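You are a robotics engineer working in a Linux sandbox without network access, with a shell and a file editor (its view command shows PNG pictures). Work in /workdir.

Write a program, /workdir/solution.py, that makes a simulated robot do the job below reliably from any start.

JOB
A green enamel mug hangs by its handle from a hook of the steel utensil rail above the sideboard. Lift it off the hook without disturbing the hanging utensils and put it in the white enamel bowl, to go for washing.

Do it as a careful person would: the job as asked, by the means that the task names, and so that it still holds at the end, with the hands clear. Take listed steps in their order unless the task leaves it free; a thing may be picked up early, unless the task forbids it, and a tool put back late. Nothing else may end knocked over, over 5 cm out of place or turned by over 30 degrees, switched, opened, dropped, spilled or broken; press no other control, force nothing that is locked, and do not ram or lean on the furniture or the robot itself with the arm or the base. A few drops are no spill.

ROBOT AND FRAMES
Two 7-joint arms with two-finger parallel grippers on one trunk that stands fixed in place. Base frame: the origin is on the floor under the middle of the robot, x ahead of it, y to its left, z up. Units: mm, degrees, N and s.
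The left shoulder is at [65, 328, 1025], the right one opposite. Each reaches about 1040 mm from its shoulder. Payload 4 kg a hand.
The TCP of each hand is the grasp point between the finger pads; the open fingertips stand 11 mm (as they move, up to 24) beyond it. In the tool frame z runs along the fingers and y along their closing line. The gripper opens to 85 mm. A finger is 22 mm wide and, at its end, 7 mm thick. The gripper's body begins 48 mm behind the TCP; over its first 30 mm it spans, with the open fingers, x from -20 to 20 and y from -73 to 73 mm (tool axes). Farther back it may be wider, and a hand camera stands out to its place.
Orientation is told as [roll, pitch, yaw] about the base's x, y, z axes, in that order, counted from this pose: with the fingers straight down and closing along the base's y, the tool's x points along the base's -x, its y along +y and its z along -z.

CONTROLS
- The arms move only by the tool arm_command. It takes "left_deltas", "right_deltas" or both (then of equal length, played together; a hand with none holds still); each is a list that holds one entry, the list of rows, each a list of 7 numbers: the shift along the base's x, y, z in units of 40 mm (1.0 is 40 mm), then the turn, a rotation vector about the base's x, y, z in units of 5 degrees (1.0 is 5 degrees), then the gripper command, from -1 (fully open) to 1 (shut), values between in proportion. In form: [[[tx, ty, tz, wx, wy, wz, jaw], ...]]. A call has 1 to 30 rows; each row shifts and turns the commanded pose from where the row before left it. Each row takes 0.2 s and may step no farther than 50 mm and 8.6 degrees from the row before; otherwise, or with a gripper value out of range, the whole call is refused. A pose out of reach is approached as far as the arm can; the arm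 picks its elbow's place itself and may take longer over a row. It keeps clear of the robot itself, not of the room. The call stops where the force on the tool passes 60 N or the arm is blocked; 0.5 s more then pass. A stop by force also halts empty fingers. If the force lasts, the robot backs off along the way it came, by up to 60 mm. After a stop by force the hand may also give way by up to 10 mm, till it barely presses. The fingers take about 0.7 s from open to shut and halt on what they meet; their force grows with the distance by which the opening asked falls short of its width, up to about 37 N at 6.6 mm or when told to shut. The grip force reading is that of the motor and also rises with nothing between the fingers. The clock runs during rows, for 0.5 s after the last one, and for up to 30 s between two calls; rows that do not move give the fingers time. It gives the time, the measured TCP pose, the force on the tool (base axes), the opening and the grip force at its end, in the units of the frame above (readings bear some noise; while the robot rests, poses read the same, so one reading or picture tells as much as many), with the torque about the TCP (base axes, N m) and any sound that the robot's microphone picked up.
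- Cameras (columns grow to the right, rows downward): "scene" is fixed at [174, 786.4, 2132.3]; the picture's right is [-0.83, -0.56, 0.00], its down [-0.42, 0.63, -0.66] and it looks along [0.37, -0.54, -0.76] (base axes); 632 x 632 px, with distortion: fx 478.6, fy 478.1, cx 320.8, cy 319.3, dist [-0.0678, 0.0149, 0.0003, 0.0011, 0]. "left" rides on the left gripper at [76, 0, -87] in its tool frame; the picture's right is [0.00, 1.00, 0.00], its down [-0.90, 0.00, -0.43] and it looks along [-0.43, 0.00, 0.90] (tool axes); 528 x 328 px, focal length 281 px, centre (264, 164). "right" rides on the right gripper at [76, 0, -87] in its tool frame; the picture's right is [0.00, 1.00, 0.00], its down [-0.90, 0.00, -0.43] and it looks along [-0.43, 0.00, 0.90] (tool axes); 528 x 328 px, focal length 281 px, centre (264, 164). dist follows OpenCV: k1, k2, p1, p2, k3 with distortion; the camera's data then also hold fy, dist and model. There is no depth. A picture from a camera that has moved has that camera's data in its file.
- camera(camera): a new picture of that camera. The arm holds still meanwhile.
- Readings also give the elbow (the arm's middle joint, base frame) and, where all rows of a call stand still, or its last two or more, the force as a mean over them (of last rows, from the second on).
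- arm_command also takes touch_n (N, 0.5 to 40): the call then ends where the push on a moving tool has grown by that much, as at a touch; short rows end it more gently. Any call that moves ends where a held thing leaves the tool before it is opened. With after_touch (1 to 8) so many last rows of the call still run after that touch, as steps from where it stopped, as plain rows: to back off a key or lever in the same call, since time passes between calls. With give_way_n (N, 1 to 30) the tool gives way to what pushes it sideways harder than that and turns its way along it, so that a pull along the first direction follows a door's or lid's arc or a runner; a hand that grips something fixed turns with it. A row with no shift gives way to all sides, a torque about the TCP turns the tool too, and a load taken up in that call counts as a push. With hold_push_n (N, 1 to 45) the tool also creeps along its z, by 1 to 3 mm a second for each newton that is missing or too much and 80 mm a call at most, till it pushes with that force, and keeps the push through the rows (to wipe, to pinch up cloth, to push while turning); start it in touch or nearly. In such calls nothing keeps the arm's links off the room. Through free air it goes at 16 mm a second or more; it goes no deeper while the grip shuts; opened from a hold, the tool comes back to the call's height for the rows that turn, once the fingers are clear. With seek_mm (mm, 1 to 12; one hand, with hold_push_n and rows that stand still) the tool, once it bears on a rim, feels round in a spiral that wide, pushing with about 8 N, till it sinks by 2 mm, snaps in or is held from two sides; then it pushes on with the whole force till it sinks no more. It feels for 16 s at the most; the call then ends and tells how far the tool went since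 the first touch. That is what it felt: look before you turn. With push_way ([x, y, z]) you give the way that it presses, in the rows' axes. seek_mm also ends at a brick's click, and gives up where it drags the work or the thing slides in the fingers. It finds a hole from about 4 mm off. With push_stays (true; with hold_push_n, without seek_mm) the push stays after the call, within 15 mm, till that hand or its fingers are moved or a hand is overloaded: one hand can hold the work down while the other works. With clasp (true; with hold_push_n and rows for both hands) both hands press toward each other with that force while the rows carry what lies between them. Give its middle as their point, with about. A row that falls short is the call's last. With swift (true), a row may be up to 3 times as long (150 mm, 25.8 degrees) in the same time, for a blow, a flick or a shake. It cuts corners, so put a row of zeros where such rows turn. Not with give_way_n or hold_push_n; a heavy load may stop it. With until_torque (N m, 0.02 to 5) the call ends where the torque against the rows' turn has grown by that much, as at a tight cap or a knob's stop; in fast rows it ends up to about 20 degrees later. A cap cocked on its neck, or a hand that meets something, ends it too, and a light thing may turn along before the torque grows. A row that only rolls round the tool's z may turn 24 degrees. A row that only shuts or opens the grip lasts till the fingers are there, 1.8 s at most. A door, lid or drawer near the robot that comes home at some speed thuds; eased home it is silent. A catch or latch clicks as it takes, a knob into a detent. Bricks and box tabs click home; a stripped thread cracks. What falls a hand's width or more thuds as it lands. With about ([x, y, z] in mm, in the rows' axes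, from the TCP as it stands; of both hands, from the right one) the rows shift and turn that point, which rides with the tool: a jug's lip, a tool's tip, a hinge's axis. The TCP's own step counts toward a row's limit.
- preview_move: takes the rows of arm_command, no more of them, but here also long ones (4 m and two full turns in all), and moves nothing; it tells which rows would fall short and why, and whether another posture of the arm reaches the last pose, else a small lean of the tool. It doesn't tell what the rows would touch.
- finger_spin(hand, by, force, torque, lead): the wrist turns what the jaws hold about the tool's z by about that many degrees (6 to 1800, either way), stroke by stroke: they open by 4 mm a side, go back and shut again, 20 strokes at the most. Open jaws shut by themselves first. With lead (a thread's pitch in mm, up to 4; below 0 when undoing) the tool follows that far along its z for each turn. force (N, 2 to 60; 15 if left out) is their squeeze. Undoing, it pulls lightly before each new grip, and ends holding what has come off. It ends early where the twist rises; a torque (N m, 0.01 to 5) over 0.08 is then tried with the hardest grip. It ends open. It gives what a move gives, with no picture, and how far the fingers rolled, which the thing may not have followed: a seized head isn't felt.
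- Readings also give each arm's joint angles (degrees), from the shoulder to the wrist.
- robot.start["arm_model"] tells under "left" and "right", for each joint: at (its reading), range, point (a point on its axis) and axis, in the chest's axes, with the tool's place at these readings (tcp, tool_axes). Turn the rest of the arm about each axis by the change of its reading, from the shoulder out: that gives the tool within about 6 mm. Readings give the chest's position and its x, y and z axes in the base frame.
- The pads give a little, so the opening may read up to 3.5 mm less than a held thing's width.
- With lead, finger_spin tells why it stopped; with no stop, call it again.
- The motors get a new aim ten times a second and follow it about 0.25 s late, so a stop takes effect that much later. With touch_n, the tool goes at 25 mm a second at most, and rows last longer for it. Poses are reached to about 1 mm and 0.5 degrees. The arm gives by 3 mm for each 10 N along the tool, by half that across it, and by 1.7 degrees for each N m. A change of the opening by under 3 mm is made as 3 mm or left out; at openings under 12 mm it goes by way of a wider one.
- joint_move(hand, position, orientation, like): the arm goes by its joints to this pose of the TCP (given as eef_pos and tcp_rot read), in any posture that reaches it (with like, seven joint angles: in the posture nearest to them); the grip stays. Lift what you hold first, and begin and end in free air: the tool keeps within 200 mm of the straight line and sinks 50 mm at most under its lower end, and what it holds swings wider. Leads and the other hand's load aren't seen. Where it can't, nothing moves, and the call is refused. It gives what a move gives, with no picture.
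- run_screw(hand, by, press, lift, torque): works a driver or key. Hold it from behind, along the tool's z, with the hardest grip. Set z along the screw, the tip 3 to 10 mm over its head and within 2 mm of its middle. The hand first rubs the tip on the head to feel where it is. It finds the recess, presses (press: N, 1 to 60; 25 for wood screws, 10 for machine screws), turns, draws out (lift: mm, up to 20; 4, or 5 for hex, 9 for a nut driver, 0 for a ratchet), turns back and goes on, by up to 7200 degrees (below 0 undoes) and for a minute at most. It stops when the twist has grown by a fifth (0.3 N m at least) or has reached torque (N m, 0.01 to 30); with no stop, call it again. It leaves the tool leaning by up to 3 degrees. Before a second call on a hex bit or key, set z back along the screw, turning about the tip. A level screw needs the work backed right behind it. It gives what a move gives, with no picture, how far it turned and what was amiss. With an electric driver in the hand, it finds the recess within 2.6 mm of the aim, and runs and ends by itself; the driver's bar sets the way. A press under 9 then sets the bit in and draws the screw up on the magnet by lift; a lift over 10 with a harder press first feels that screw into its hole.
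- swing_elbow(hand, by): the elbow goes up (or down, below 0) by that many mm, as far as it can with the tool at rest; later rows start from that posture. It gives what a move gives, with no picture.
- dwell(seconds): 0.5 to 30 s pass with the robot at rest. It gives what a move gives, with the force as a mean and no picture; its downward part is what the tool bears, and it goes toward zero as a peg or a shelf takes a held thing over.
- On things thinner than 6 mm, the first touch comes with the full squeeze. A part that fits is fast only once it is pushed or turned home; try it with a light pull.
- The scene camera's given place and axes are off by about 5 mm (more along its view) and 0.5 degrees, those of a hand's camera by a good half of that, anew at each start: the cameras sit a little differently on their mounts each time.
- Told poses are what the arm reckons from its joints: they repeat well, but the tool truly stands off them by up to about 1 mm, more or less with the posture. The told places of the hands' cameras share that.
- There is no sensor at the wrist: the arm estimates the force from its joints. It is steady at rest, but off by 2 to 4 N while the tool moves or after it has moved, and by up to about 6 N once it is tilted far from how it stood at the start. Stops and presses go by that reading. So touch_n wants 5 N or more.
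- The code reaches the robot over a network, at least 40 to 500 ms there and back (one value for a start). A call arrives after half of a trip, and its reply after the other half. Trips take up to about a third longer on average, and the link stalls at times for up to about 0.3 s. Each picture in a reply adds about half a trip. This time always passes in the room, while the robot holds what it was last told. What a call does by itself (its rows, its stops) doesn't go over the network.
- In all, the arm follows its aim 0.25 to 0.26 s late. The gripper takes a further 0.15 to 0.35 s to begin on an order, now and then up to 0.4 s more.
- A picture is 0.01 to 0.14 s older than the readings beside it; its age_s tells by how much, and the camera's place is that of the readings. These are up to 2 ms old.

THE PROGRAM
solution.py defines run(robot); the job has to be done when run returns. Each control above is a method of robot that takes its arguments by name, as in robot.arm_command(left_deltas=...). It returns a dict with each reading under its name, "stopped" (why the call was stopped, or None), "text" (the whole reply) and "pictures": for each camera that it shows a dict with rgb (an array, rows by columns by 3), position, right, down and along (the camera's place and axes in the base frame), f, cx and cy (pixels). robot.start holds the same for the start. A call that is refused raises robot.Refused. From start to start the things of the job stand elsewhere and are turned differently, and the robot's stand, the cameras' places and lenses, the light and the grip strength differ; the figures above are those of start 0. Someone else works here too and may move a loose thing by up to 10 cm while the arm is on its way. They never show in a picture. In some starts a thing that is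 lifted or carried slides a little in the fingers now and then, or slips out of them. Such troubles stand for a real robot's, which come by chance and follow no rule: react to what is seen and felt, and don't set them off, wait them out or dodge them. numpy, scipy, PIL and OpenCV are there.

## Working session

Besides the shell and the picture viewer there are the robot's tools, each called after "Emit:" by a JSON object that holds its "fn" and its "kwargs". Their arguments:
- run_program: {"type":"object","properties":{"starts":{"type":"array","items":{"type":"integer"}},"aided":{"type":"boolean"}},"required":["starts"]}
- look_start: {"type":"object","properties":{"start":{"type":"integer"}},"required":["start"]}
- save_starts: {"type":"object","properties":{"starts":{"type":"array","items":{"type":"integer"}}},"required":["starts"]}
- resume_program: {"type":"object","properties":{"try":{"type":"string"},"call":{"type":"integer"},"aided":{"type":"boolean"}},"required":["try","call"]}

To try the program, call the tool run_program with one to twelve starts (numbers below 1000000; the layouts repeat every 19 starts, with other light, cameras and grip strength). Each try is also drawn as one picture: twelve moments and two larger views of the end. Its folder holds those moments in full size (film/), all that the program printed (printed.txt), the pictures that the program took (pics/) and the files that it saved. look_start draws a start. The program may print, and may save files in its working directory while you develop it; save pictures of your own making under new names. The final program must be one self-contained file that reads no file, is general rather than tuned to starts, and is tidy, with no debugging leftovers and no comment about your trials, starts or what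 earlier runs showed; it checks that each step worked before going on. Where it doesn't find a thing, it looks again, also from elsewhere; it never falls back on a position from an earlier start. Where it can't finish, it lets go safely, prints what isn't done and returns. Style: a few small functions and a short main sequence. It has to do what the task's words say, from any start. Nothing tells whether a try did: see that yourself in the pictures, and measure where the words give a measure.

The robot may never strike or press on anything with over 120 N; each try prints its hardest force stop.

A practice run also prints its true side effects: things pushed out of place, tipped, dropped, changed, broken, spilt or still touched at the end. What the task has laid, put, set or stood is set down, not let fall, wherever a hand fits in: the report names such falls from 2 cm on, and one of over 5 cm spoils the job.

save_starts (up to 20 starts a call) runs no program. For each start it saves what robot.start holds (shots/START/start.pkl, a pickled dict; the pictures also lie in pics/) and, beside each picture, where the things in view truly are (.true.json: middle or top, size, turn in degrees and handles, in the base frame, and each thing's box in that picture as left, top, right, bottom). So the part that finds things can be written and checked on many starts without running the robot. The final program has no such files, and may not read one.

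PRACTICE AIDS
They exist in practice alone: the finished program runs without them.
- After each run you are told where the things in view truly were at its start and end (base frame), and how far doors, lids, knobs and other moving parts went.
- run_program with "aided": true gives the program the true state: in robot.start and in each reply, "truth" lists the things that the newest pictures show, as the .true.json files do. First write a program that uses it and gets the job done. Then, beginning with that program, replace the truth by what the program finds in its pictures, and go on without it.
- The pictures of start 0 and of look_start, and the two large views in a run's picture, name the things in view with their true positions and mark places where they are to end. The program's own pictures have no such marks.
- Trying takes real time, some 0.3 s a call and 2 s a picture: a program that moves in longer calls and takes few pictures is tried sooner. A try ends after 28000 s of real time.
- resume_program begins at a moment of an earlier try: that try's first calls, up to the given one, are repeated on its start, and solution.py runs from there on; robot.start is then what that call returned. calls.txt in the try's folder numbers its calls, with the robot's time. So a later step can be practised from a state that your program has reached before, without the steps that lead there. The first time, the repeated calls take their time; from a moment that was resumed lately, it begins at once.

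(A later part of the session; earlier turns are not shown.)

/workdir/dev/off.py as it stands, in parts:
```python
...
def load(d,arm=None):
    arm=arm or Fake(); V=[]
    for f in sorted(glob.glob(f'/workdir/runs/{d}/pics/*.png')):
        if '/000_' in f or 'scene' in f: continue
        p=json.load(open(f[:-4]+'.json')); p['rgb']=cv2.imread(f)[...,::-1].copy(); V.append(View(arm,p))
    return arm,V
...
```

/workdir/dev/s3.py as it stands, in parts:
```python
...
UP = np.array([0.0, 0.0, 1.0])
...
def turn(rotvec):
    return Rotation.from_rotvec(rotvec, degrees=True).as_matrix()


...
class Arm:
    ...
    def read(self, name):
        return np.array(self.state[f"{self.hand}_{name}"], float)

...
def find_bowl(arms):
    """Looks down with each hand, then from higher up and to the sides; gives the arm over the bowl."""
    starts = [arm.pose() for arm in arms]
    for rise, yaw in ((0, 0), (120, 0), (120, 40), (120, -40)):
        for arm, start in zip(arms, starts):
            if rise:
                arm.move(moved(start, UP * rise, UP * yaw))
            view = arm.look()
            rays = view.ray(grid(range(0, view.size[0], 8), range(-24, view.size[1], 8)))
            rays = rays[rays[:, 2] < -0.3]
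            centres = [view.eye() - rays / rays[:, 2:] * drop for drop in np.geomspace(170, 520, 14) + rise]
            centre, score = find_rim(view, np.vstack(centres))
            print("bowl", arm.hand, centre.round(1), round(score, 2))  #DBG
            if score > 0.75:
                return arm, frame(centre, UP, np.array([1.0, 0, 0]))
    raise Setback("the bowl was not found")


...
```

Emit:
{"fn": "run_program", "kwargs": {"starts": [26,1,6,11,18,22,29]}}

```text
start 26: the program ran to its end; ended at 72 s after 45 calls; force stops 0; side effects: none; picture: runs/016_start26/film.png
truly, at the start (base frame, mm): enamel mug middle [716.0, -313.0, 1558.0], turned 89.0 degrees; enamel bowl middle [376.0, -309.0, 886.0], turned 21.0 degrees; basil drawer middle [635.0, 283.0, 1164.0], slid to 0.0 (shut 0.0, open 117.0); vanilla drawer middle [635.0, 283.0, 1064.0], slid to 0.0 (shut 0.0, open 117.0); sesame drawer middle [635.0, 418.0, 1164.0], slid to 0.0 (shut 0.0, open 117.0); tamarind drawer middle [635.0, 418.0, 1064.0], slid to 0.0 (shut 0.0, open 117.0); dried shrimp drawer middle [635.0, 283.0, 1264.0], slid to 0.0 (shut 0.0, open 117.0); locust bean drawer middle [635.0, 418.0, 1264.0], slid to 0.0 (shut 0.0, open 117.0); lantern middle [410.0, -100.0, 971.0], turned -90.0 degrees; lantern switch middle [361.0, -118.0, 900.0], turned to -9.0 degrees (shut -9.0, open 9.0); mint drawer middle [635.0, 148.0, 1164.0], slid to 0.0 (shut 0.0, open 117.0); allspice drawer middle [635.0, 148.0, 1064.0], slid to 0.0 (shut 0.0, open 117.0); lantern charger middle [570.0, -350.0, 870.0], turned -90.0 degrees; hibiscus drawer middle [635.0, -122.0, 1164.0], slid to 0.0 (shut 0.0, open 117.0); mustard seed drawer middle [635.0, 553.0, 1164.0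], slid to 0.0 (shut 0.0, open 117.0); mace drawer middle [635.0, -122.0, 1064.0], slid to 0.0 (shut 0.0, open 117.0)
truly, at the end (base frame, mm): enamel mug middle [365.0, -300.0, 900.0], turned 141.0 degrees; enamel bowl middle [374.0, -307.0, 886.0], turned 21.0 degrees; lantern charger middle [570.0, -350.0, 870.0], turned -90.0 degrees; basil drawer middle [635.0, 283.0, 1164.0], slid to 0.0 (shut 0.0, open 117.0); vanilla drawer middle [635.0, 283.0, 1064.0], slid to 0.0 (shut 0.0, open 117.0); sesame drawer middle [635.0, 418.0, 1164.0], slid to 0.0 (shut 0.0, open 117.0); tamarind drawer middle [635.0, 418.0, 1064.0], slid to 0.0 (shut 0.0, open 117.0); sprung minus contact middle [524.0, -600.0, 893.0], slid to -0.0 (shut 0.0, open 4.0); dried shrimp drawer middle [635.0, 283.0, 1264.0], slid to 0.0 (shut 0.0, open 117.0); locust bean drawer middle [635.0, 418.0, 1264.0], slid to 0.0 (shut 0.0, open 117.0); lantern switch middle [361.0, -118.0, 900.0], turned to -9.0 degrees (shut -9.0, open 9.0); lantern middle [410.0, -100.0, 971.0], turned -90.0 degrees; mint drawer middle [635.0, 148.0, 1164.0], slid to 0.0 (shut 0.0, open 117.0); allspice drawer middle [635.0, 148.0, 1064.0], slid to 0.0 (shut 0.0, open 117.0); cell charger middle [570.0, -600.0, 878.0], turned -90.0 degrees; mustard seed drawer middle [635.0, 553.0, 1164.0], slid to 0.0 (shut 0.0, open 117.0)
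truly, parts that move: basil drawer slides from 0 (shut) to 117 (open) mm: 0 at the start, 0 to 0 on the way, 0 at the end; vanilla drawer slides from 0 (shut) to 117 (open) mm: 0 at the start, 0 to 0 on the way, 0 at the end; sesame drawer slides from 0 (shut) to 117 (open) mm: 0 at the start, 0 to 0 on the way, 0 at the end; tamarind drawer slides from 0 (shut) to 117 (open) mm: 0 at the start, 0 to 0 on the way, 0 at the end; dried shrimp drawer slides from 0 (shut) to 117 (open) mm: 0 at the start, 0 to 0 on the way, 0 at the end; locust bean drawer slides from 0 (shut) to 117 (open) mm: 0 at the start, 0 to 0 on the way, 0 at the end; lantern switch turns from -9 (shut) to 9 (open) degrees: -9 at the start, -9 to -9 on the way, -9 at the end; mint drawer slides from 0 (shut) to 117 (open) mm: 0 at the start, 0 to 0 on the way, 0 at the end
key 7087 hook
bowl left [521.5 637.  957.6] 0.35
bowl right [ 376.4 -306.7  916. ] 0.99
mug [ 715.1 -282.7 1525.1] 0.9
mug [ 714.1 -281.9 1524.6] 0.81 [-0.9 -1.2 -4.6]
mug [ 715.3 -281.6 1527. ] 0.73 [-1.1  1.1 -3.1]
Setback: test.
rim [ 375.2 -308.3  919.3] 0.95
green 0.0
rim [ 375.7 -307.7  919.7] 0.59
green 0.0
mug [ 708.9 -283.4 1525.7] 0.92
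mug [ 708.6 -283.5 1524.5] 0.78 [-0.3 -0.8 -2.3]
mug [ 710.8 -282.9 1526.3] 0.7 [-1.1  1.1 -2.9]
rim [ 376.  -309.3  920. ] 0.94
held [-0.4  0.9  1.3] 35.2 0.68
rim [ 374.2 -307.2  918.2] 0.99
touch -1.8 78.3
rim [ 372.7 -309.   921.2] 0.94
green 0.26
Done: the mug is in the bowl.

start 1: the program ran to its end; ended at 66 s after 28 calls; force stops 0; side effects: none; picture: runs/016_start1/film.png
truly, at the start (base frame, mm): enamel mug middle [666.0, 386.0, 1558.0], turned 89.0 degrees; enamel bowl middle [320.0, 455.0, 886.0], turned -176.0 degrees; dispenser bottle middle [612.0, -560.0, 1114.0], turned -115.0 degrees; lantern charger middle [520.0, 350.0, 870.0], turned -90.0 degrees; hibiscus drawer middle [585.0, 578.0, 1164.0], slid to 0.0 (shut 0.0, open 117.0); mace drawer middle [585.0, 578.0, 1064.0], slid to 0.0 (shut 0.0, open 117.0); lantern middle [360.0, 600.0, 971.0], turned -90.0 degrees; lantern switch middle [311.0, 582.0, 900.0], turned to -9.0 degrees (shut -9.0, open 9.0); sprung minus contact middle [474.0, 100.0, 893.0], slid to -0.0 (shut 0.0, open 4.0); cardamom drawer middle [585.0, 578.0, 1264.0], slid to 0.0 (shut 0.0, open 117.0); rechargeable cell middle [341.0, 102.0, 871.0], turned -10.0 degrees; lantern charger plug middle [708.0, 370.0, 1000.0], turned -90.0 degrees; lantern charger cord middle [664.0, 367.0, 888.0]; cell charger middle [520.0, 100.0, 878.0], turned -90.0 degrees; cell charger plug middle [708.0, 150.0, 1000.0], turned -90.0 degrees; selim pod drawer middle [585.0, 578.0, 1364.0], slid to 0.0 (shut 0.0, open 117.0)
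truly, at the end (base frame, mm): enamel mug middle [321.0, 463.0, 894.0], turned 172.0 degrees; enamel bowl middle [320.0, 458.0, 886.0], turned -175.0 degrees; lantern switch middle [311.0, 582.0, 900.0], turned to -9.0 degrees (shut -9.0, open 9.0); lantern middle [360.0, 600.0, 971.0], turned -90.0 degrees; lantern charger middle [520.0, 350.0, 870.0], turned -90.0 degrees; dispenser bottle middle [612.0, -560.0, 1114.0], turned -115.0 degrees; rechargeable cell middle [341.0, 102.0, 871.0], turned -10.0 degrees; mace drawer middle [585.0, 578.0, 1064.0], slid to 0.0 (shut 0.0, open 117.0); sprung minus contact middle [474.0, 100.0, 893.0], slid to -0.0 (shut 0.0, open 4.0); hibiscus drawer middle [585.0, 578.0, 1164.0], slid to 0.0 (shut 0.0, open 117.0); match drawer middle [400.0, 197.0, 721.0], slid to 0.0 (shut 0.0, open 281.0); lantern charger cord middle [664.0, 367.0, 888.0]; cell charger middle [520.0, 100.0, 878.0], turned -90.0 degrees; lantern charger plug middle [708.0, 370.0, 1000.0], turned -90.0 degrees; lantern charger wall switch middle [707.0, 304.0, 999.0], turned to 9.0 degrees (shut -9.0, open 9.0); cardamom drawer middle [585.0, 578.0, 1264.0], slid to 0.0 (shut 0.0, open 117.0)
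truly, parts that move: hibiscus drawer slides from 0 (shut) to 117 (open) mm: 0 at the start, 0 to 0 on the way, 0 at the end; mace drawer slides from 0 (shut) to 117 (open) mm: 0 at the start, 0 to 0 on the way, 0 at the end; lantern switch turns from -9 (shut) to 9 (open) degrees: -9 at the start, -9 to -9 on the way, -9 at the end; sprung minus contact slides from 0 (shut) to 4 (open) mm: -0 at the start, -0 to -0 on the way, -0 at the end; cardamom drawer slides from 0 (shut) to 117 (open) mm: 0 at the start, 0 to 0 on the way, 0 at the end; selim pod drawer slides from 0 (shut) to 117 (open) mm: 0 at the start, 0 to 0 on the way, 0 at the end; coriander drawer slides from 0 (shut) to 117 (open) mm: 0 at the start, 0 to 0 on the way, 0 at the end; bay leaf drawer slides from 0 (shut) to 117 (open) mm: 0 at the start, 0 to 0 on the way, 0 at the end
key 7097 drop_near
bowl left [319.7 458.3 914.4] 1.0
mug [ 664.1  417.  1522.4] 0.99
mug [ 666.2  419.4 1525.5] 0.86 [-1.6  0.4 -2.3]
mug [ 665.3  419.5 1526.3] 0.8 [-1.6  0.4 -2.3]
rim [321.5 448.7 920.1] 0.95
held [-2.2  1.2  1.6] 37.1 0.65
Setback: the mug slipped out of the fingers.
rim [319.1 458.4 914.8] 0.76
green 0.6
Done: the mug is in the bowl.

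start 6: the program ran to its end; ended at 70 s after 34 calls; force stops 0; side effects: torch cell was pushed out of place; picture: runs/016_start6/film.png
truly, at the start (base frame, mm): enamel mug middle [666.0, 386.0, 1558.0], turned 89.0 degrees; enamel bowl middle [334.0, 270.0, 886.0], turned -93.0 degrees; dispenser bottle middle [612.0, -560.0, 1114.0], turned -115.0 degrees; lantern charger middle [520.0, 350.0, 870.0], turned -90.0 degrees; hibiscus drawer middle [585.0, 578.0, 1164.0], slid to 0.0 (shut 0.0, open 117.0); mace drawer middle [585.0, 578.0, 1064.0], slid to 0.0 (shut 0.0, open 117.0); lantern middle [360.0, 600.0, 971.0], turned -90.0 degrees; lantern switch middle [311.0, 582.0, 900.0], turned to -9.0 degrees (shut -9.0, open 9.0); sprung minus contact middle [474.0, 100.0, 893.0], slid to -0.0 (shut 0.0, open 4.0); cardamom drawer middle [585.0, 578.0, 1264.0], slid to 0.0 (shut 0.0, open 117.0); rechargeable cell middle [341.0, 102.0, 871.0], turned -10.0 degrees; lantern charger plug middle [708.0, 370.0, 1000.0], turned -90.0 degrees; lantern charger wall switch middle [707.0, 304.0, 999.0], turned to 9.0 degrees (shut -9.0, open 9.0); lantern charger cord middle [664.0, 367.0, 888.0]; cell charger middle [520.0, 100.0, 878.0], turned -90.0 degrees; cell charger plug middle [708.0, 150.0, 1000.0], turned -90.0 degrees
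truly, at the end (base frame, mm): enamel mug middle [275.0, 82.0, 885.0], turned 74.0 degrees; enamel bowl middle [334.0, 270.0, 886.0], turned -93.0 degrees; dispenser bottle middle [612.0, -560.0, 1114.0], turned -115.0 degrees; potato masher middle [666.0, 190.0, 1479.0], turned -180.0 degrees; whisk middle [663.0, 83.0, 1462.0], turned 92.0 degrees; selim pod drawer middle [585.0, 578.0, 1364.0], slid to 0.0 (shut 0.0, open 117.0); coriander drawer middle [585.0, 578.0, 1464.0], slid to 0.0 (shut 0.0, open 117.0); cardamom drawer middle [585.0, 578.0, 1264.0], slid to 0.0 (shut 0.0, open 117.0); bay leaf drawer middle [585.0, 578.0, 1564.0], slid to 0.0 (shut 0.0, open 117.0); turner middle [660.0, -10.0, 1446.0], turned 180.0 degrees; bay leaf tin middle [599.0, 589.0, 1557.0], turned -74.0 degrees; hibiscus drawer middle [585.0, 578.0, 1164.0], slid to 0.0 (shut 0.0, open 117.0)
truly, parts that move: hibiscus drawer slides from 0 (shut) to 117 (open) mm: 0 at the start, 0 to 0 on the way, 0 at the end; mace drawer slides from 0 (shut) to 117 (open) mm: 0 at the start, 0 to 0 on the way, 0 at the end; lantern switch turns from -9 (shut) to 9 (open) degrees: -9 at the start, -9 to -9 on the way, -9 at the end; sprung minus contact slides from 0 (shut) to 4 (open) mm: -0 at the start, -0 to -0 on the way, -0 at the end; cardamom drawer slides from 0 (shut) to 117 (open) mm: 0 at the start, 0 to 0 on the way, 0 at the end; lantern charger wall switch turns from -9 (shut) to 9 (open) degrees: 9 at the start, 9 to 9 on the way, 9 at the end; selim pod drawer slides from 0 (shut) to 117 (open) mm: 0 at the start, 0 to 0 on the way, 0 at the end; coriander drawer slides from 0 (shut) to 117 (open) mm: 0 at the start, 0 to 0 on the way, 0 at the end
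key 7083 drop_side
bowl left [333.6 265.5 910. ] 1.0
mug [ 665.8  415.2 1523.1] 0.98
mug [ 665.6  415.9 1523.4] 0.89 [ 2.3  0.5 -1.7]
mug [ 667.1  419.2 1525.6] 0.82 [ 2.3  0.5 -1.7]
Setback: the mug slipped out of the fingers.
rim [335.8 270.  915.4] 0.97
green 0.0
rim [335.3 271.2 915.1] 0.84
green 0.0
Not done, the mug is not in the bowl: the mug was not found.

start 11: the program ran to its end; ended at 55 s after 27 calls; force stops 0; side effects: none; picture: runs/016_start11/film.png
truly, at the start (base frame, mm): enamel mug middle [716.0, 337.0, 1558.0], turned 89.0 degrees; enamel bowl middle [368.0, 254.0, 886.0], turned 7.0 degrees; lantern middle [410.0, 550.0, 971.0], turned -90.0 degrees; lantern switch middle [361.0, 532.0, 900.0], turned to -9.0 degrees (shut -9.0, open 9.0); hibiscus drawer middle [635.0, 528.0, 1164.0], slid to 0.0 (shut 0.0, open 117.0); mace drawer middle [635.0, 528.0, 1064.0], slid to 0.0 (shut 0.0, open 117.0); lantern charger middle [570.0, 300.0, 870.0], turned -90.0 degrees; cardamom drawer middle [635.0, 528.0, 1264.0], slid to 0.0 (shut 0.0, open 117.0); sprung minus contact middle [524.0, 50.0, 893.0], slid to -0.0 (shut 0.0, open 4.0); rechargeable cell middle [391.0, 52.0, 871.0], turned -10.0 degrees; cell charger middle [570.0, 50.0, 878.0], turned -90.0 degrees; cell charger wall switch middle [757.0, 34.0, 999.0], turned to 9.0 degrees (shut -9.0, open 9.0); selim pod drawer middle [635.0, 528.0, 1364.0], slid to 0.0 (shut 0.0, open 117.0); lantern charger cord middle [714.0, 317.0, 888.0]; lemon grass drawer middle [635.0, 663.0, 1164.0], slid to 0.0 (shut 0.0, open 117.0); garlic drawer middle [635.0, 663.0, 1064.0], slid to 0.0 (shut 0.0, open 117.0)
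truly, at the end (base frame, mm): enamel mug middle [359.0, 261.0, 900.0], turned 144.0 degrees; enamel bowl middle [367.0, 255.0, 886.0], turned 7.0 degrees; rechargeable cell middle [391.0, 52.0, 871.0], turned -10.0 degrees; sprung minus contact middle [524.0, 50.0, 893.0], slid to -0.0 (shut 0.0, open 4.0); cell charger middle [570.0, 50.0, 878.0], turned -90.0 degrees; lantern charger middle [570.0, 300.0, 870.0], turned -90.0 degrees; match drawer middle [450.0, 147.0, 721.0], slid to 0.0 (shut 0.0, open 281.0); lantern switch middle [361.0, 532.0, 900.0], turned to -9.0 degrees (shut -9.0, open 9.0); cell charger cord middle [714.0, 89.0, 888.0]; cell charger plug middle [758.0, 100.0, 1000.0], turned -90.0 degrees; lantern middle [410.0, 550.0, 971.0], turned -90.0 degrees; lantern charger wall switch middle [757.0, 254.0, 999.0], turned to 9.0 degrees (shut -9.0, open 9.0); cell charger wall switch middle [757.0, 34.0, 999.0], turned to 9.0 degrees (shut -9.0, open 9.0); lantern charger cord middle [714.0, 317.0, 888.0]; lantern charger plug middle [758.0, 320.0, 1000.0], turned -90.0 degrees; dispenser bottle middle [662.0, -610.0, 1114.0], turned -115.0 degrees
truly, parts that move: lantern switch turns from -9 (shut) to 9 (open) degrees: -9 at the start, -9 to -9 on the way, -9 at the end; hibiscus drawer slides from 0 (shut) to 117 (open) mm: 0 at the start, 0 to 0 on the way, 0 at the end; mace drawer slides from 0 (shut) to 117 (open) mm: 0 at the start, 0 to 0 on the way, 0 at the end; cardamom drawer slides from 0 (shut) to 117 (open) mm: 0 at the start, 0 to 0 on the way, 0 at the end; sprung minus contact slides from 0 (shut) to 4 (open) mm: -0 at the start, -0 to -0 on the way, -0 at the end; cell charger wall switch turns from -9 (shut) to 9 (open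) degrees: 9 at the start, 9 to 9 on the way, 9 at the end; selim pod drawer slides from 0 (shut) to 117 (open) mm: 0 at the start, 0 to 0 on the way, 0 at the end; lemon grass drawer slides from 0 (shut) to 117 (open) mm: 0 at the start, 0 to 0 on the way, 0 at the end
key 7096 (100, 0)
bowl left [365.3 255.3 911.2] 0.88
mug [ 714.7  367.5 1522.2] 0.99
mug [ 715.   368.5 1524.1] 0.91 [-1.6  3.5 -3.7]
mug [ 714.7  369.7 1525.1] 0.88 [-1.6  3.5 -3.7]
rim [365.6 259.5 907. ] 0.89
held [ 4.   1.3 -5.2] 31.9 0.61
rim [368.  253.  917.2] 0.97
touch 1.7 77.3
rim [367.5 253.4 915.8] 0.96
green 0.28
Done: the mug is in the bowl.

start 18: the program ran to its end; ended at 58 s after 30 calls; force stops 0; side effects: none; picture: runs/016_start18/film.png
truly, at the start (base frame, mm): enamel mug middle [709.0, -516.0, 1558.0], turned 44.0 degrees; enamel bowl middle [441.0, -302.0, 886.0], turned -53.0 degrees; rechargeable cell middle [278.0, -487.0, 871.0], turned -55.0 degrees; sprung minus contact middle [370.0, -582.0, 893.0], slid to -0.0 (shut 0.0, open 4.0); lantern charger middle [580.0, -438.0, 870.0], turned -135.0 degrees; lantern middle [643.0, -148.0, 971.0], turned -135.0 degrees; lantern switch middle [596.0, -127.0, 900.0], turned to -9.0 degrees (shut -9.0, open 9.0); cell charger middle [403.0, -615.0, 878.0], turned -135.0 degrees; hibiscus drawer middle [787.0, -324.0, 1164.0], slid to 0.0 (shut 0.0, open 117.0); mace drawer middle [787.0, -324.0, 1064.0], slid to 0.0 (shut 0.0, open 117.0); match drawer middle [387.0, -462.0, 721.0], slid to 0.0 (shut 0.0, open 281.0); cardamom drawer middle [787.0, -324.0, 1264.0], slid to 0.0 (shut 0.0, open 117.0); cell charger plug middle [571.0, -712.0, 1000.0], turned -135.0 degrees; lantern charger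 cord middle [694.0, -529.0, 888.0]
truly, at the end (base frame, mm): enamel mug middle [439.0, -288.0, 900.0], turned 92.0 degrees; enamel bowl middle [441.0, -302.0, 886.0], turned -53.0 degrees; rechargeable cell middle [278.0, -487.0, 871.0], turned -55.0 degrees; lantern charger middle [580.0, -438.0, 870.0], turned -135.0 degrees; cell charger middle [403.0, -615.0, 878.0], turned -135.0 degrees; match drawer middle [387.0, -462.0, 721.0], slid to 0.0 (shut 0.0, open 281.0); lantern switch middle [596.0, -127.0, 900.0], turned to -9.0 degrees (shut -9.0, open 9.0); lantern middle [643.0, -148.0, 971.0], turned -135.0 degrees; lantern charger cord middle [694.0, -529.0, 888.0]; cell charger plug middle [571.0, -712.0, 1000.0], turned -135.0 degrees; cell charger cord middle [533.0, -689.0, 888.0]; mace drawer middle [787.0, -324.0, 1064.0], slid to 0.0 (shut 0.0, open 117.0); hibiscus drawer middle [787.0, -324.0, 1164.0], slid to 0.0 (shut 0.0, open 117.0); cell charger wall switch middle [524.0, -759.0, 999.0], turned to 9.0 degrees (shut -9.0, open 9.0)
truly, parts that move: sprung minus contact slides from 0 (shut) to 4 (open) mm: -0 at the start, -0 to -0 on the way, -0 at the end; lantern switch turns from -9 (shut) to 9 (open) degrees: -9 at the start, -9 to -9 on the way, -9 at the end; hibiscus drawer slides from 0 (shut) to 117 (open) mm: 0 at the start, 0 to 0 on the way, 0 at the end; mace drawer slides from 0 (shut) to 117 (open) mm: 0 at the start, 0 to 0 on the way, 0 at the end; match drawer slides from 0 (shut) to 281 (open) mm: 0 at the start, 0 to 0 on the way, 0 at the end; cardamom drawer slides from 0 (shut) to 117 (open) mm: 0 at the start, 0 to 0 on the way, 0 at the end; selim pod drawer slides from 0 (shut) to 117 (open) mm: 0 at the start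, 0 to 0 on the way, 0 at the end; coriander drawer slides from 0 (shut) to 117 (open) mm: 0 at the start, 0 to 0 on the way, 0 at the end
key 7101 (-70, 70)
bowl left [ 398.9  506.9 1038.8] 0.43
bowl right [ 441.6 -301.3  913.9] 0.97
mug [ 726.1 -493.5 1523.3] 0.82
mug [ 731.8 -493.8 1525. ] 0.78 [-1.1 -1.  -1. ]
mug [ 731.1 -493.1 1525.2] 0.74 [-1.1 -1.  -0.9]
rim [ 436.9 -307.2  920.8] 0.71
rim [ 438.7 -302.   916.9] 0.97
held [ 1.1 -0.8  1.9] 34.9 0.69
rim [ 440.4 -302.2  915.1] 0.83
touch -2.4 78.4
rim [ 440.8 -303.5  915.6] 0.84
green 0.26
Done: the mug is in the bowl.

start 22: the program ran to its end; ended at 53 s after 27 calls; force stops 0; side effects: none; picture: runs/016_start22/film.png
truly, at the start (base frame, mm): enamel mug middle [666.0, 287.0, 1558.0], turned 89.0 degrees; enamel bowl middle [322.0, 218.0, 886.0], turned -72.0 degrees; lantern middle [360.0, 500.0, 971.0], turned -90.0 degrees; hibiscus drawer middle [585.0, 478.0, 1164.0], slid to 0.0 (shut 0.0, open 117.0); mace drawer middle [585.0, 478.0, 1064.0], slid to 0.0 (shut 0.0, open 117.0); lantern switch middle [311.0, 482.0, 900.0], turned to -9.0 degrees (shut -9.0, open 9.0); cardamom drawer middle [585.0, 478.0, 1264.0], slid to 0.0 (shut 0.0, open 117.0); lantern charger middle [520.0, 250.0, 870.0], turned -90.0 degrees; sprung minus contact middle [474.0, 0.0, 893.0], slid to -0.0 (shut 0.0, open 4.0); cell charger wall switch middle [707.0, -16.0, 999.0], turned to 9.0 degrees (shut -9.0, open 9.0); selim pod drawer middle [585.0, 478.0, 1364.0], slid to 0.0 (shut 0.0, open 117.0); cell charger middle [520.0, 0.0, 878.0], turned -90.0 degrees; lemon grass drawer middle [585.0, 613.0, 1164.0], slid to 0.0 (shut 0.0, open 117.0); garlic drawer middle [585.0, 613.0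, 1064.0], slid to 0.0 (shut 0.0, open 117.0); cell charger plug middle [708.0, 50.0, 1000.0], turned -90.0 degrees; star anise drawer middle [585.0, 613.0, 1264.0], slid to 0.0 (shut 0.0, open 117.0)
truly, at the end (base frame, mm): enamel mug middle [312.0, 229.0, 900.0], turned 138.0 degrees; enamel bowl middle [320.0, 220.0, 886.0], turned -73.0 degrees; rechargeable cell middle [341.0, 2.0, 871.0], turned -10.0 degrees; sprung minus contact middle [474.0, 0.0, 893.0], slid to -0.0 (shut 0.0, open 4.0); lantern charger middle [520.0, 250.0, 870.0], turned -90.0 degrees; cell charger middle [520.0, 0.0, 878.0], turned -90.0 degrees; match drawer middle [400.0, 97.0, 721.0], slid to 0.0 (shut 0.0, open 281.0); cell charger wall switch middle [707.0, -16.0, 999.0], turned to 9.0 degrees (shut -9.0, open 9.0); lantern switch middle [311.0, 482.0, 900.0], turned to -9.0 degrees (shut -9.0, open 9.0); cell charger plug middle [708.0, 50.0, 1000.0], turned -90.0 degrees; lantern middle [360.0, 500.0, 971.0], turned -90.0 degrees; turner middle [660.0, -110.0, 1446.0], turned 180.0 degrees; cell charger cord middle [664.0, 39.0, 888.0]; lantern charger wall switch middle [707.0, 204.0, 999.0], turned to 9.0 degrees (shut -9.0, open 9.0); lantern charger cord middle [664.0, 267.0, 888.0]; lantern charger plug middle [708.0, 270.0, 1000.0], turned -90.0 degrees
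truly, parts that move: hibiscus drawer slides from 0 (shut) to 117 (open) mm: 0 at the start, 0 to 0 on the way, 0 at the end; mace drawer slides from 0 (shut) to 117 (open) mm: 0 at the start, 0 to 0 on the way, 0 at the end; lantern switch turns from -9 (shut) to 9 (open) degrees: -9 at the start, -9 to -9 on the way, -9 at the end; cardamom drawer slides from 0 (shut) to 117 (open) mm: 0 at the start, 0 to 0 on the way, 0 at the end; sprung minus contact slides from 0 (shut) to 4 (open) mm: -0 at the start, -0 to -0 on the way, -0 at the end; cell charger wall switch turns from -9 (shut) to 9 (open) degrees: 9 at the start, 9 to 9 on the way, 9 at the end; selim pod drawer slides from 0 (shut) to 117 (open) mm: 0 at the start, 0 to 0 on the way, 0 at the end; lemon grass drawer slides from 0 (shut) to 117 (open) mm: 0 at the start, 0 to 0 on the way, 0 at the end
key 7085 (-100, 0)
bowl left [320.8 216.5 909.9] 1.0
mug [ 665.4  317.2 1526.3] 0.93
mug [ 664.8  317.9 1526.6] 0.83 [-0.7  2.5 -3.1]
mug [ 664.7  317.9 1526.5] 0.75 [-0.7  2.5 -3.1]
rim [320.5 222.5 913.2] 0.81
held [ 0.2 -0.2  0.3] 34.6 0.69
rim [319.9 219.3 914.8] 0.78
touch 1.0 78.3
rim [319.  219.3 916.5] 0.81
green 0.23
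Done: the mug is in the bowl.

start 29: the program ran to its end; ended at 46 s after 25 calls; force stops 0; side effects: none; picture: runs/016_start29/film.png
truly, at the start (base frame, mm): enamel mug middle [666.0, 337.0, 1558.0], turned 89.0 degrees; enamel bowl middle [316.0, 304.0, 886.0], turned 170.0 degrees; hibiscus drawer middle [585.0, 528.0, 1164.0], slid to 0.0 (shut 0.0, open 117.0); lantern middle [360.0, 550.0, 971.0], turned -90.0 degrees; mace drawer middle [585.0, 528.0, 1064.0], slid to 0.0 (shut 0.0, open 117.0); lantern charger middle [520.0, 300.0, 870.0], turned -90.0 degrees; lantern switch middle [311.0, 532.0, 900.0], turned to -9.0 degrees (shut -9.0, open 9.0); cardamom drawer middle [585.0, 528.0, 1264.0], slid to 0.0 (shut 0.0, open 117.0); dispenser bottle middle [612.0, -610.0, 1114.0], turned -115.0 degrees; lantern charger plug middle [708.0, 320.0, 1000.0], turned -90.0 degrees; lantern charger wall switch middle [707.0, 254.0, 999.0], turned to 9.0 degrees (shut -9.0, open 9.0); selim pod drawer middle [585.0, 528.0, 1364.0], slid to 0.0 (shut 0.0, open 117.0); lantern charger cord middle [664.0, 317.0, 888.0]; sprung minus contact middle [474.0, 50.0, 893.0], slid to -0.0 (shut 0.0, open 4.0); rechargeable cell middle [341.0, 52.0, 871.0], turned -10.0 degrees; lemon grass drawer middle [585.0, 663.0, 1164.0], slid to 0.0 (shut 0.0, open 117.0)
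truly, at the end (base frame, mm): enamel mug middle [307.0, 310.0, 900.0], turned 143.0 degrees; enamel bowl middle [316.0, 304.0, 886.0], turned 170.0 degrees; rechargeable cell middle [341.0, 52.0, 871.0], turned -10.0 degrees; lantern charger middle [520.0, 300.0, 870.0], turned -90.0 degrees; cell charger middle [520.0, 50.0, 878.0], turned -90.0 degrees; lantern switch middle [311.0, 532.0, 900.0], turned to -9.0 degrees (shut -9.0, open 9.0); match drawer middle [400.0, 147.0, 721.0], slid to 0.0 (shut 0.0, open 281.0); dispenser bottle middle [612.0, -610.0, 1114.0], turned -115.0 degrees; lantern middle [360.0, 550.0, 971.0], turned -90.0 degrees; lantern charger cord middle [664.0, 317.0, 888.0]; lantern charger wall switch middle [707.0, 254.0, 999.0], turned to 9.0 degrees (shut -9.0, open 9.0); lantern charger plug middle [708.0, 320.0, 1000.0], turned -90.0 degrees; cell charger cord middle [664.0, 89.0, 888.0]; cell charger plug middle [708.0, 100.0, 1000.0], turned -90.0 degrees; mace drawer middle [585.0, 528.0, 1064.0], slid to 0.0 (shut 0.0, open 117.0); hibiscus drawer middle [585.0, 528.0, 1164.0], slid to 0.0 (shut 0.0, open 117.0)
truly, parts that move: hibiscus drawer slides from 0 (shut) to 117 (open) mm: 0 at the start, 0 to 0 on the way, 0 at the end; mace drawer slides from 0 (shut) to 117 (open) mm: 0 at the start, 0 to 0 on the way, 0 at the end; lantern switch turns from -9 (shut) to 9 (open) degrees: -9 at the start, -9 to -9 on the way, -9 at the end; cardamom drawer slides from 0 (shut) to 117 (open) mm: 0 at the start, 0 to 0 on the way, 0 at the end; lantern charger wall switch turns from -9 (shut) to 9 (open) degrees: 9 at the start, 9 to 9 on the way, 9 at the end; selim pod drawer slides from 0 (shut) to 117 (open) mm: 0 at the start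, 0 to 0 on the way, 0 at the end; sprung minus contact slides from 0 (shut) to 4 (open) mm: -0 at the start, -0 to -0 on the way, -0 at the end; lemon grass drawer slides from 0 (shut) to 117 (open) mm: 0 at the start, 0 to 0 on the way, 0 at the end
key 7095 (0, -100)
bowl left [310.7 306.8 906.9] 1.0
mug [ 665.7  370.1 1521.3] 0.87
mug [ 666.1  370.6 1523.7] 0.81 [-2.1  3.9 -4.1]
mug [ 665.2  368.9 1525.1] 0.76 [-2.9  5.9 -4.6]
rim [314.7 305.2 915. ] 0.89
held [-2.6  2.2  1.3] 38.3 0.77
rim [315.7 304.3 915.5] 0.72
touch 3.5 77.6
rim [315.7 304.  915. ] 0.84
green 0.31
Done: the mug is in the bowl.
```

```bash
cd /workdir; cp dev/s3.py solution.py; cd dev; python - <<'EOF'
import json,pickle,numpy as np
from off import *
for s in range(19):
    t={x['name']:x for x in json.load(open(f'/workdir/shots/{s}/pics/000_scene.true.json'))['things']}
    m=t['enamel mug']; b=t['enamel bowl']; a=m['yaw']-89; Z=turn(UP*-a)
    d=pickle.load(open(f'/workdir/shots/{s}/start.pkl','rb'))
    print(s,'mug',np.round(m['centre'][:2]),'yaw',round(a),'bowl',np.round(b['centre'][:2]),'| robot rel mug',np.round(-Z@m['centre'])[:2],'bowl rel mug',np.round(Z@(np.array(b['centre'])-m['centre']))[:2],'q',np.round(d['left_joint angles']).astype(int),np.round(d['right_joint angles']).astype(int))
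EOF
cat kin.py; cat room.py; sed -n 1,60p ik1.py
```

```text
0 mug [716. 386.] yaw 0 bowl [369. 395.] | robot rel mug [-716. -386.] bowl rel mug [-347.    9.] q [111 -35  65  93  32 102 137] [  12   21   51   71  -16   95 -144]
1 mug [666. 386.] yaw 0 bowl [320. 455.] | robot rel mug [-666. -386.] bowl rel mug [-346.   69.] q [-109  -21  -78   90  -20   94 -150] [ -18    0    3   91    0   89 -159]
2 mug [666. 337.] yaw 0 bowl [318. 238.] | robot rel mug [-666. -337.] bowl rel mug [-348.  -99.] q [ -66   32 -108   90   31  100  140] [ -41    0    6   91    0   89 -133]
3 mug [666. 287.] yaw 0 bowl [322. 218.] | robot rel mug [-666. -287.] bowl rel mug [-344.  -69.] q [-107  -15  -83   90  -15   92 -157] [ -1  18 -22  70   7  92 160]
4 mug [716. 337.] yaw 0 bowl [388. 327.] | robot rel mug [-716. -337.] bowl rel mug [-328.  -10.] q [-109  -20  -78   90  -20   94 -150] [ -1  18 -22  70   7  92 160]
5 mug [666. 337.] yaw 0 bowl [331. 222.] | robot rel mug [-666. -337.] bowl rel mug [-335. -115.] q [ -66   32 -108   90   31  100  140] [ -41    0    6   91    0   89 -133]
6 mug [666. 386.] yaw 0 bowl [334. 270.] | robot rel mug [-666. -386.] bowl rel mug [-332. -116.] q [-109  -20  -78   90  -20   94 -150] [ -18    0    3   91    0   89 -159]
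7 mug [ 716. -313.] yaw 0 bowl [ 376. -309.] | robot rel mug [-716.  313.] bowl rel mug [-340.    4.] q [-107  -15  -83   90  -15   92 -157] [-110  -22  -76   90  -21   95 -148]
8 mug [ 666. -263.] yaw 0 bowl [ 345. -274.] | robot rel mug [-666.  263.] bowl rel mug [-321.  -11.] q [-106  -15  -83   90  -14   92 -157] [-110  -22  -76   90  -22   95 -148]
9 mug [ 666. -363.] yaw 0 bowl [ 336. -308.] | robot rel mug [-666.  363.] bowl rel mug [-330.   55.] q [-107  -15  -83   90  -15   92 -157] [-110  -22  -76   90  -22   95 -148]
10 mug [666. 337.] yaw 0 bowl [316. 304.] | robot rel mug [-666. -337.] bowl rel mug [-350.  -33.] q [ -66   32 -108   90   31  100  140] [ -41    0    6   91    0   89 -133]
11 mug [716. 337.] yaw 0 bowl [368. 254.] | robot rel mug [-716. -337.] bowl rel mug [-348.  -83.] q [-109  -20  -78   90  -20   94 -150] [ -1  18 -22  70   7  92 160]
12 mug [ 716. -313.] yaw 0 bowl [ 359. -311.] | robot rel mug [-716.  313.] bowl rel mug [-357.    2.] q [-107  -14  -84   90  -15   92 -157] [-110  -22  -76   90  -22   95 -148]
13 mug [666. 337.] yaw 0 bowl [330. 357.] | robot rel mug [-666. -337.] bowl rel mug [-336.   20.] q [ -66   32 -108   90   31  100  140] [ -41    0    6   91    0   89 -133]
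14 mug [666. 337.] yaw 0 bowl [329. 235.] | robot rel mug [-666. -337.] bowl rel mug [-337. -102.] q [ -66   32 -108   90   31  100  140] [ -41    0    6   91    0   89 -133]
15 mug [ 709. -516.] yaw -45 bowl [ 537. -250.] | robot rel mug [-866. -136.] bowl rel mug [-310.   66.] q [109 -33  66  93  31 100 140] [117 -42  60  93  37 107 128]
16 mug [666. 337.] yaw 0 bowl [337. 331.] | robot rel mug [-666. -337.] bowl rel mug [-329.   -6.] q [ -66   32 -108   90   31  100  140] [ -41    0    6   91    0   89 -133]
17 mug [ 716. -313.] yaw 0 bowl [ 361. -318.] | robot rel mug [-716.  313.] bowl rel mug [-355.   -5.] q [-107  -15  -83   90  -14   92 -157] [-110  -22  -76   90  -22   95 -148]
18 mug [ 709. -516.] yaw -45 bowl [ 441. -302.] | robot rel mug [-866. -136.] bowl rel mug [-341.  -38.] q [109 -33  67  93  31 100 140] [117 -42  60  93  37 107 128]
from base import *
from scipy.optimize import least_squares
class Kin:
    def __init__(s,start,hand):
        m=start['arm_model'][hand]; s.at=np.array(m['at']); s.pt=np.array(m['point'])+start['chest position']; s.ax=np.array(m['axis']); s.ax/=np.linalg.norm(s.ax,axis=1)[:,None]
        s.tcp=np.array(m['tcp'])+start['chest position']; s.R=np.array(m['tool_axes']).T; s.lim=np.array(m['range'])
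    def fk(s,q):
        R=np.eye(3);t=np.zeros(3);pts=[];axs=[]
        Qs=Rot.from_rotvec(s.ax*np.radians(np.array(q)-s.at)[:,None]).as_matrix()
        for p,Q,a in zip(s.pt,Qs,s.ax):
            pts.append(R@p+t); axs.append(R@a); t=t+R@(p-Q@p); R=R@Q
        return R@s.tcp+t,R@s.R,np.array(pts),np.array(axs)
    def ik(s,p,R,q0,sw):
        "sw: elbow swivel, degrees from straight up, + to the left"
        w=p-310*R[:,2]; sh=s.pt[1]; d=w-sh; L=np.linalg.norm(d); d/=L
        if L>733: return None
        x=(421**2-314.5**2+L*L)/(2*L); up=unit(UP-d*d[2]); e=sh+x*d+np.sqrt(max(421**2-x*x,0))*(up*np.cos(np.radians(sw))+np.cross(up,d)*np.sin(np.radians(sw)))
        q=np.array(q0,float)
        for it in range(60):
            a,b,pts,axs=s.fk(q); r=np.r_[p-a,200*Rot.from_matrix(R@b.T).as_rotvec(),.1*(e-pts[3])]
            J=np.vstack([np.cross(axs,a-pts).T,200*axs.T,.1*(np.cross(axs,pts[3]-pts)*(np.arange(7)<3)[:,None]).T])
            dq=np.degrees(np.linalg.solve(J.T@J+np.eye(7)*2,J.T@r)); q+=dq*min(1,20/abs(dq).max())
            if abs(dq).max()<.05: break
        return q
from ik1 import *
from cam import proj
# boxes in start-0 coordinates
BOXES={'wall':((770,-2000,0),(900,2000,2500)),'pillar':((300,-450,0),(770,-175,2500)),'cab':((543,497,1005),(770,1330,1632)),'table':((290,-55,0),(770,1500,855)),'lantern':((360,550,855),(460,650,1090)),'utens':((670,-60,1300),(770,240,1660)),'mug':((677,325,1485),(770,440,1665))}
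def to_room(P,O,n,right): d=P-O; return np.stack([716-d@n,417.3-d@right,P[...,2]],-1)
def clearance(K,q,O,n,right,skip=()):
    p,R,pts,axs=K.fk(q); S=[(x,48) for a,b in((pts[1],pts[3]),(pts[3],pts[5]),(pts[5],p-110*R[:,2])) for x in np.linspace(a,b,6)]
    S+=[(p+R@v,r) for v,r in(((0,48,0),14),((0,-48,0),14),((0,55,-60),22),((0,-55,-60),22),((76,0,-92),24),((58,35,-150),22),((58,-35,-150),22))]
    P=to_room(np.array([x for x,r in S]),O,n,right); r=np.array([r for x,r in S])
    o={k:(np.linalg.norm(np.maximum(np.maximum(np.array(a)-P,P-np.array(b)),0),axis=1)-r).min() for k,(a,b) in BOXES.items() if k not in skip}
    k=min(o,key=o.get); return round(o[k]),k
def camera(p,R): C=R@CAM_AX; return dict(position=p+R@CAM_AT,right=C[:,0],down=C[:,1],along=C[:,2],f=281,cx=264,cy=164)
if __name__=='__main__':
  for i in (0,1,2,3,4,7,8,9,15):
    s,hand,O,ax,h,n,right,B=frames(i); K=Kin(s,hand); sg=1 if hand=='left' else -1; mir=np.array([sg,1,sg,1,sg,1,sg]); S=K.pt[1]; C=O+41*ax
    eye=S+[260,-80,290]; p,R=cam_pose(eye,eye+[400,30,230],[0,-.5,1])
    q1=K.ik(p,R,np.array([40,0,0,110,80,50,150])*mir,0)
    pa,Ra=cam_pose(C+230*n+70*right-70*UP,C+15*UP,UP+.5*right); q2=K.ik(pa,Ra,q1,0)
    path=min(clearance(K,K.at+(q1-K.at)*t,O,n,right) for t in np.linspace(0,1,30)); path2=min(clearance(K,q1+(q2-q1)*t,O,n,right) for t in np.linspace(0,1,30))
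    print(i,hand[0],p,q1*mir,'px',proj(camera(p,R),C),path,'|',q2*mir,path2)
from kin import *
import json
np.set_printoptions(precision=0,suppress=True,linewidth=170)
def frames(i):
    s=pickle.load(open(f'../shots/{i}/start.pkl','rb')); t={x['name']:x for x in json.load(open(f'../shots/{i}/pics/000_scene.true.json'))['things']}
    m=t['enamel mug']; M=np.array(m['centre']); hand='left' if M[1]>0 else 'right'
    Z=Rot.from_euler('z',m['yaw']-89,degrees=True).as_matrix(); k=np.radians(21)
    ax=Z@[0,-np.cos(k),np.sin(k)]; h=Z@[0,np.sin(k),np.cos(k)]
    return s,hand,M-41*ax-19.5*h,ax,h,Z@[-1,0,0],Z@[0,-1,0],np.array(t['enamel bowl']['centre'])
if __name__=='__main__':
  for i in (0,1,3,7,8,9,15):
    s,hand,O,ax,h,n,right,B=frames(i); K=Kin(s,hand); print(i,hand,K.at)
    for phi,beta,th in((40,35,0),(40,35,20),(45,35,12),(45,38,12)):
        ph,be=np.radians([phi,beta]); r=n*np.cos(ph)-h*np.sin(ph); u=r*np.cos(be)+ax*np.sin(be); sd=ax*np.cos(be)-r*np.sin(be)
        G=O+64*ax; RG=axes(-u,-sd); piv=O+69.5*h+55*ax; Q=Rot.from_rotvec(-right*np.radians(th)).as_matrix()
        p=piv+Q@(G-piv)+(22*n+23*UP)*(th>0); out=[]
        for sw in(-60,-30,0,30,60):
            q=K.ik(p,Q@RG,np.array([-40,30,0,45,-70,60,-150])*(1 if hand=='right' else np.array([1,1,1,1,-1,1,-1])),sw); out.append(q[4:] if q is not None else None)
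        print('  ',phi,beta,th,*out)
```

```bash
cd /workdir; grep -v '#DBG' dev/s3.py > dev/s4.py; python -c "import ast;ast.parse(open('dev/s4.py').read())"; wc -l dev/s4.py; sed -n '/^# -* steps/,$p' dev/s4.py; sed 's/if score > 0.75:/if score > 0.75 and yaw < 0:/' dev/s3.py > solution.py
```

```text
496 dev/s4.py
# ---------------------------------------------------------------- steps

def find_bowl(arms):
    """Looks down with each hand, then from higher up and to the sides; gives the arm over the bowl."""
    starts = [arm.pose() for arm in arms]
    for rise, yaw in ((0, 0), (120, 0), (120, 40), (120, -40)):
        for arm, start in zip(arms, starts):
            if rise:
                arm.move(moved(start, UP * rise, UP * yaw))
            view = arm.look()
            rays = view.ray(grid(range(0, view.size[0], 8), range(-24, view.size[1], 8)))
            rays = rays[rays[:, 2] < -0.3]
            centres = [view.eye() - rays / rays[:, 2:] * drop for drop in np.geomspace(170, 520, 14) + rise]
            centre, score = find_rim(view, np.vstack(centres))
            if score > 0.75:
                return arm, frame(centre, UP, np.array([1.0, 0, 0]))
    raise Setback("the bowl was not found")


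def find_hanging_mug(arm):
    """Looks up ahead, then to the sides, and measures a green thing within reach from a second place."""
    eye, tilted = arm.shoulder + [260, -80, 290], [0, -0.5, 1]
    for heading in (0, -30, 30):
        arm.move(camera_pose(eye, eye + turn(UP * heading) @ [400, 10, 310], tilted))
        views = [arm.look()]
        calibrate(arm, views)
        mask = green_patch(views[0])
        if mask.sum() < MUG_SIDE_AREA * (views[0].focal / 800) ** 2:
            continue
        middle = eye + views[0].ray(patch_middle(mask)) * views[0].focal * np.sqrt(MUG_SIDE_AREA / mask.sum())
        arm.move(camera_pose(eye + [50, -100, 60], middle + 35 * UP, tilted))
        views.append(arm.look())
        calibrate(arm, views)
        axes = unit(circle(1, 0.4, 8))
        mug, share = fit_mug(views, [frame(middle - MUG_MIDDLE[2] * axis, axis, UP) for axis in axes], hanging)
        if share > 0.5:
            return mug, views
    raise Setback("the mug was not found")


def away_from_wall(arm, mug):
    out = unit(mug[:3, 1] * [1, 1, 0])
    return out * np.sign(out @ (arm.shoulder - mug[:3, 3]))


def hook_grasp(arm, mug):
    """From below and in front, so that the fingers miss both the wall and the handle."""
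    return grasp_pose(mug, unit(0.72 * away_from_wall(arm, mug) - 0.69 * mug[:3, 0]))


def close_in(arm, mug, views):
    """Measures the mug again from nearer, last with the open fingers right in front of it."""
    out, middle, mouthward = away_from_wall(arm, mug), place(mug, MUG_MIDDLE), unit(mug[:3, 2] * [1, 1, 0])
    for near in (False, True):
        grasp = hook_grasp(arm, mug)
        arm.move(moved(grasp, -80 * grasp[:3, 2]) if near else
                 camera_pose(middle + 180 * out + 110 * mouthward - 70 * UP, middle + 25 * UP, UP + 0.6 * mouthward))
        views.append(arm.look())
        calibrate(arm, views)
        mug, share = fit_mug(views, [mug], hanging)
        if share < 0.4:
            raise Setback("the mug could not be measured")
    return mug


def take_hold(arm, mug):
    """Closes the fingers on the hanging mug; gives its pose in the tool's frame."""
    grasp = hook_grasp(arm, mug)
    if not (arm.move(moved(grasp, -70 * grasp[:3, 2])) and arm.move(grasp, touch_n=8)):
        raise Setback("the fingers did not get round the mug")
    arm.grip(SHUT)
    if not arm.holds_mug():
        raise Setback("the fingers missed the mug")
    return np.linalg.inv(arm.pose()) @ mug


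def carry(arm, *goals, **options):
    """Moves with the mug in the hand; tells whether it came to the last goal."""
    arrived = arm.move(*goals, **options)
    if not arm.holds_mug():
        raise Setback("the mug slipped out of the fingers")
    return arrived


def unhook(arm, mug):
    """Lifts the handle over the hook's tip; where it catches, goes back and lifts it higher."""
    start, out = arm.pose(), away_from_wall(arm, mug)
    top = place(np.linalg.inv(start) @ mug, HANDLE[place(mug, HANDLE)[:, 2].argmax()])
    for stretch in (1.0, 1.2, 1.4):
        way = [moved(start, out * outward + UP * upward * stretch, np.cross(out, UP) * swing, top)
               for outward, upward, swing in OFF_THE_HOOK]
        if carry(arm, *way, touch_n=9):
            carry(arm, moved(way[-1], 90 * out - 40 * UP))
            return
        reached = np.argmin([np.linalg.norm(place(pose, top) - place(arm.pose(), top)) for pose in way])
        carry(arm, *way[:reached][::-1], start, touch_n=12)
    raise Setback("the handle did not come off the hook")


def find_bowl_again(view, bowl, reach, least):
    """Updates the bowl's place if its rim shows within reach of where it was; tells whether it does."""
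    steps = range(-reach, reach + 1, 6)
    centre, score = find_rim(view, place(bowl, grid(steps, steps, [0])))
    sight = centre - view.eye()
    centre += sight / sight[2] * (bowl[2, 3] - centre[2]) / 2  # its height stays, so the two measures are averaged
    found = score > least and abs(centre - bowl[:3, 3]).max() < reach + 6
    if found:
        bowl[:3, 3] = centre
    return found


def mug_in_hand(view, held):
    """The mug's pose in the tool's frame; it may have slid and tipped between the pads."""
    tool = view.arm.pose()

    def between_pads(mug):
        now = np.linalg.inv(tool) @ mug
        return np.r_[100 * now[1, 2], now[1, 3], 100 * (now[1, 0] - held[1, 0]), 5 * (now[:3, 2] - held[:3, 2])]

    mug, share = fit_mug([view], [tool @ held], between_pads)
    return np.linalg.inv(tool) @ mug if share > 0.3 else held


def standing_pose(bowl, held):
    """The tool pose that stands the held mug in the bowl, with room for the handle."""
    tool = bowl @ hand_pose([0, 0, 0], 90, np.clip(np.degrees(np.arcsin(-held[2, 2])), 30, 60))
    mug = tool @ held
    return moved(tool, place(bowl, [0, 0, -BOWL_DEPTH]) - 6 * mug[:3, 0] - mug[:3, 3])


def lower_into_bowl(arm, bowl, held):
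    """Finds the bowl again from beside it and from just above, and brings the mug near its bottom."""
    for beside in ([90, -190, 210], [140, -190, 260], [30, -190, 260], [90, -190, 210]):
        carry(arm, bowl @ hand_pose(beside, 52, 70))
        if not find_bowl_again(arm.look(), bowl, 132, 0.72):
            continue
        carry(arm, bowl @ hand_pose([0, -25, 92], 90, 70))
        view = arm.look()
        held = mug_in_hand(view, held)
        if not find_bowl_again(view, bowl, 12, 0.5):
            continue
        standing = standing_pose(bowl, held)
        above = moved(standing, 85 * UP)
        if carry(arm, above) and carry(arm, moved(standing, 15 * UP), touch_n=8):
            return
        carry(arm, above)
    carry(arm, moved(standing_pose(bowl, held), 85 * UP))


def set_down(arm, bowl):
    """Goes down till the mug bears on something."""
    pose = arm.pose()
    arm.move(moved(pose, UP * (bowl[2, 3] - 25 - pose[2, 3])), step=3, touch_n=8)
    if arm.holds_mug() and not arm.state["stopped"]:
        raise Setback("the mug met nothing to stand on")


def mug_is_in_bowl(arm, bowl):
    """Looks over the rim, if need be from a second place, whether a good patch of green shows inside."""
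    inside = np.vstack([circle(radius, count=radius) for radius in range(4, 65, 4)])
    for eye in ([0, -190, 165], [110, -170, 150]):
        arm.move(camera_pose(place(bowl, eye), place(bowl, 30 * UP), UP))
        view = arm.look()
        seen = find_bowl_again(view, bowl, 132, 0.6)
        share = sample(green_mask(view, 0.13), view.project(place(bowl, inside))).mean()
        if seen and share > 0.08:
            return True
    return False


def run(robot):
    try:
        arm, bowl = find_bowl([Arm(robot, "left"), Arm(robot, "right")])
        unwind_wrist(arm)
        for _ in range(3):
            mug, views = find_hanging_mug(arm)
            bowl = frame(bowl[:3, 3], UP, -away_from_wall(arm, mug))
            try:
                mug = close_in(arm, mug, views)
                held = take_hold(arm, mug)
                unhook(arm, mug)
                lower_into_bowl(arm, bowl, held)
            except Setback as setback:
                print(f"Setback: {setback}.")
            else:
                set_down(arm, bowl)
            let_go(arm)
            if mug_is_in_bowl(arm, bowl):
                print("Done: the mug is in the bowl.")
                return
        raise Setback("three attempts failed")
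    except (Setback, robot.Refused) as setback:
        print(f"Not done, the mug is not in the bowl: {setback}.")
```

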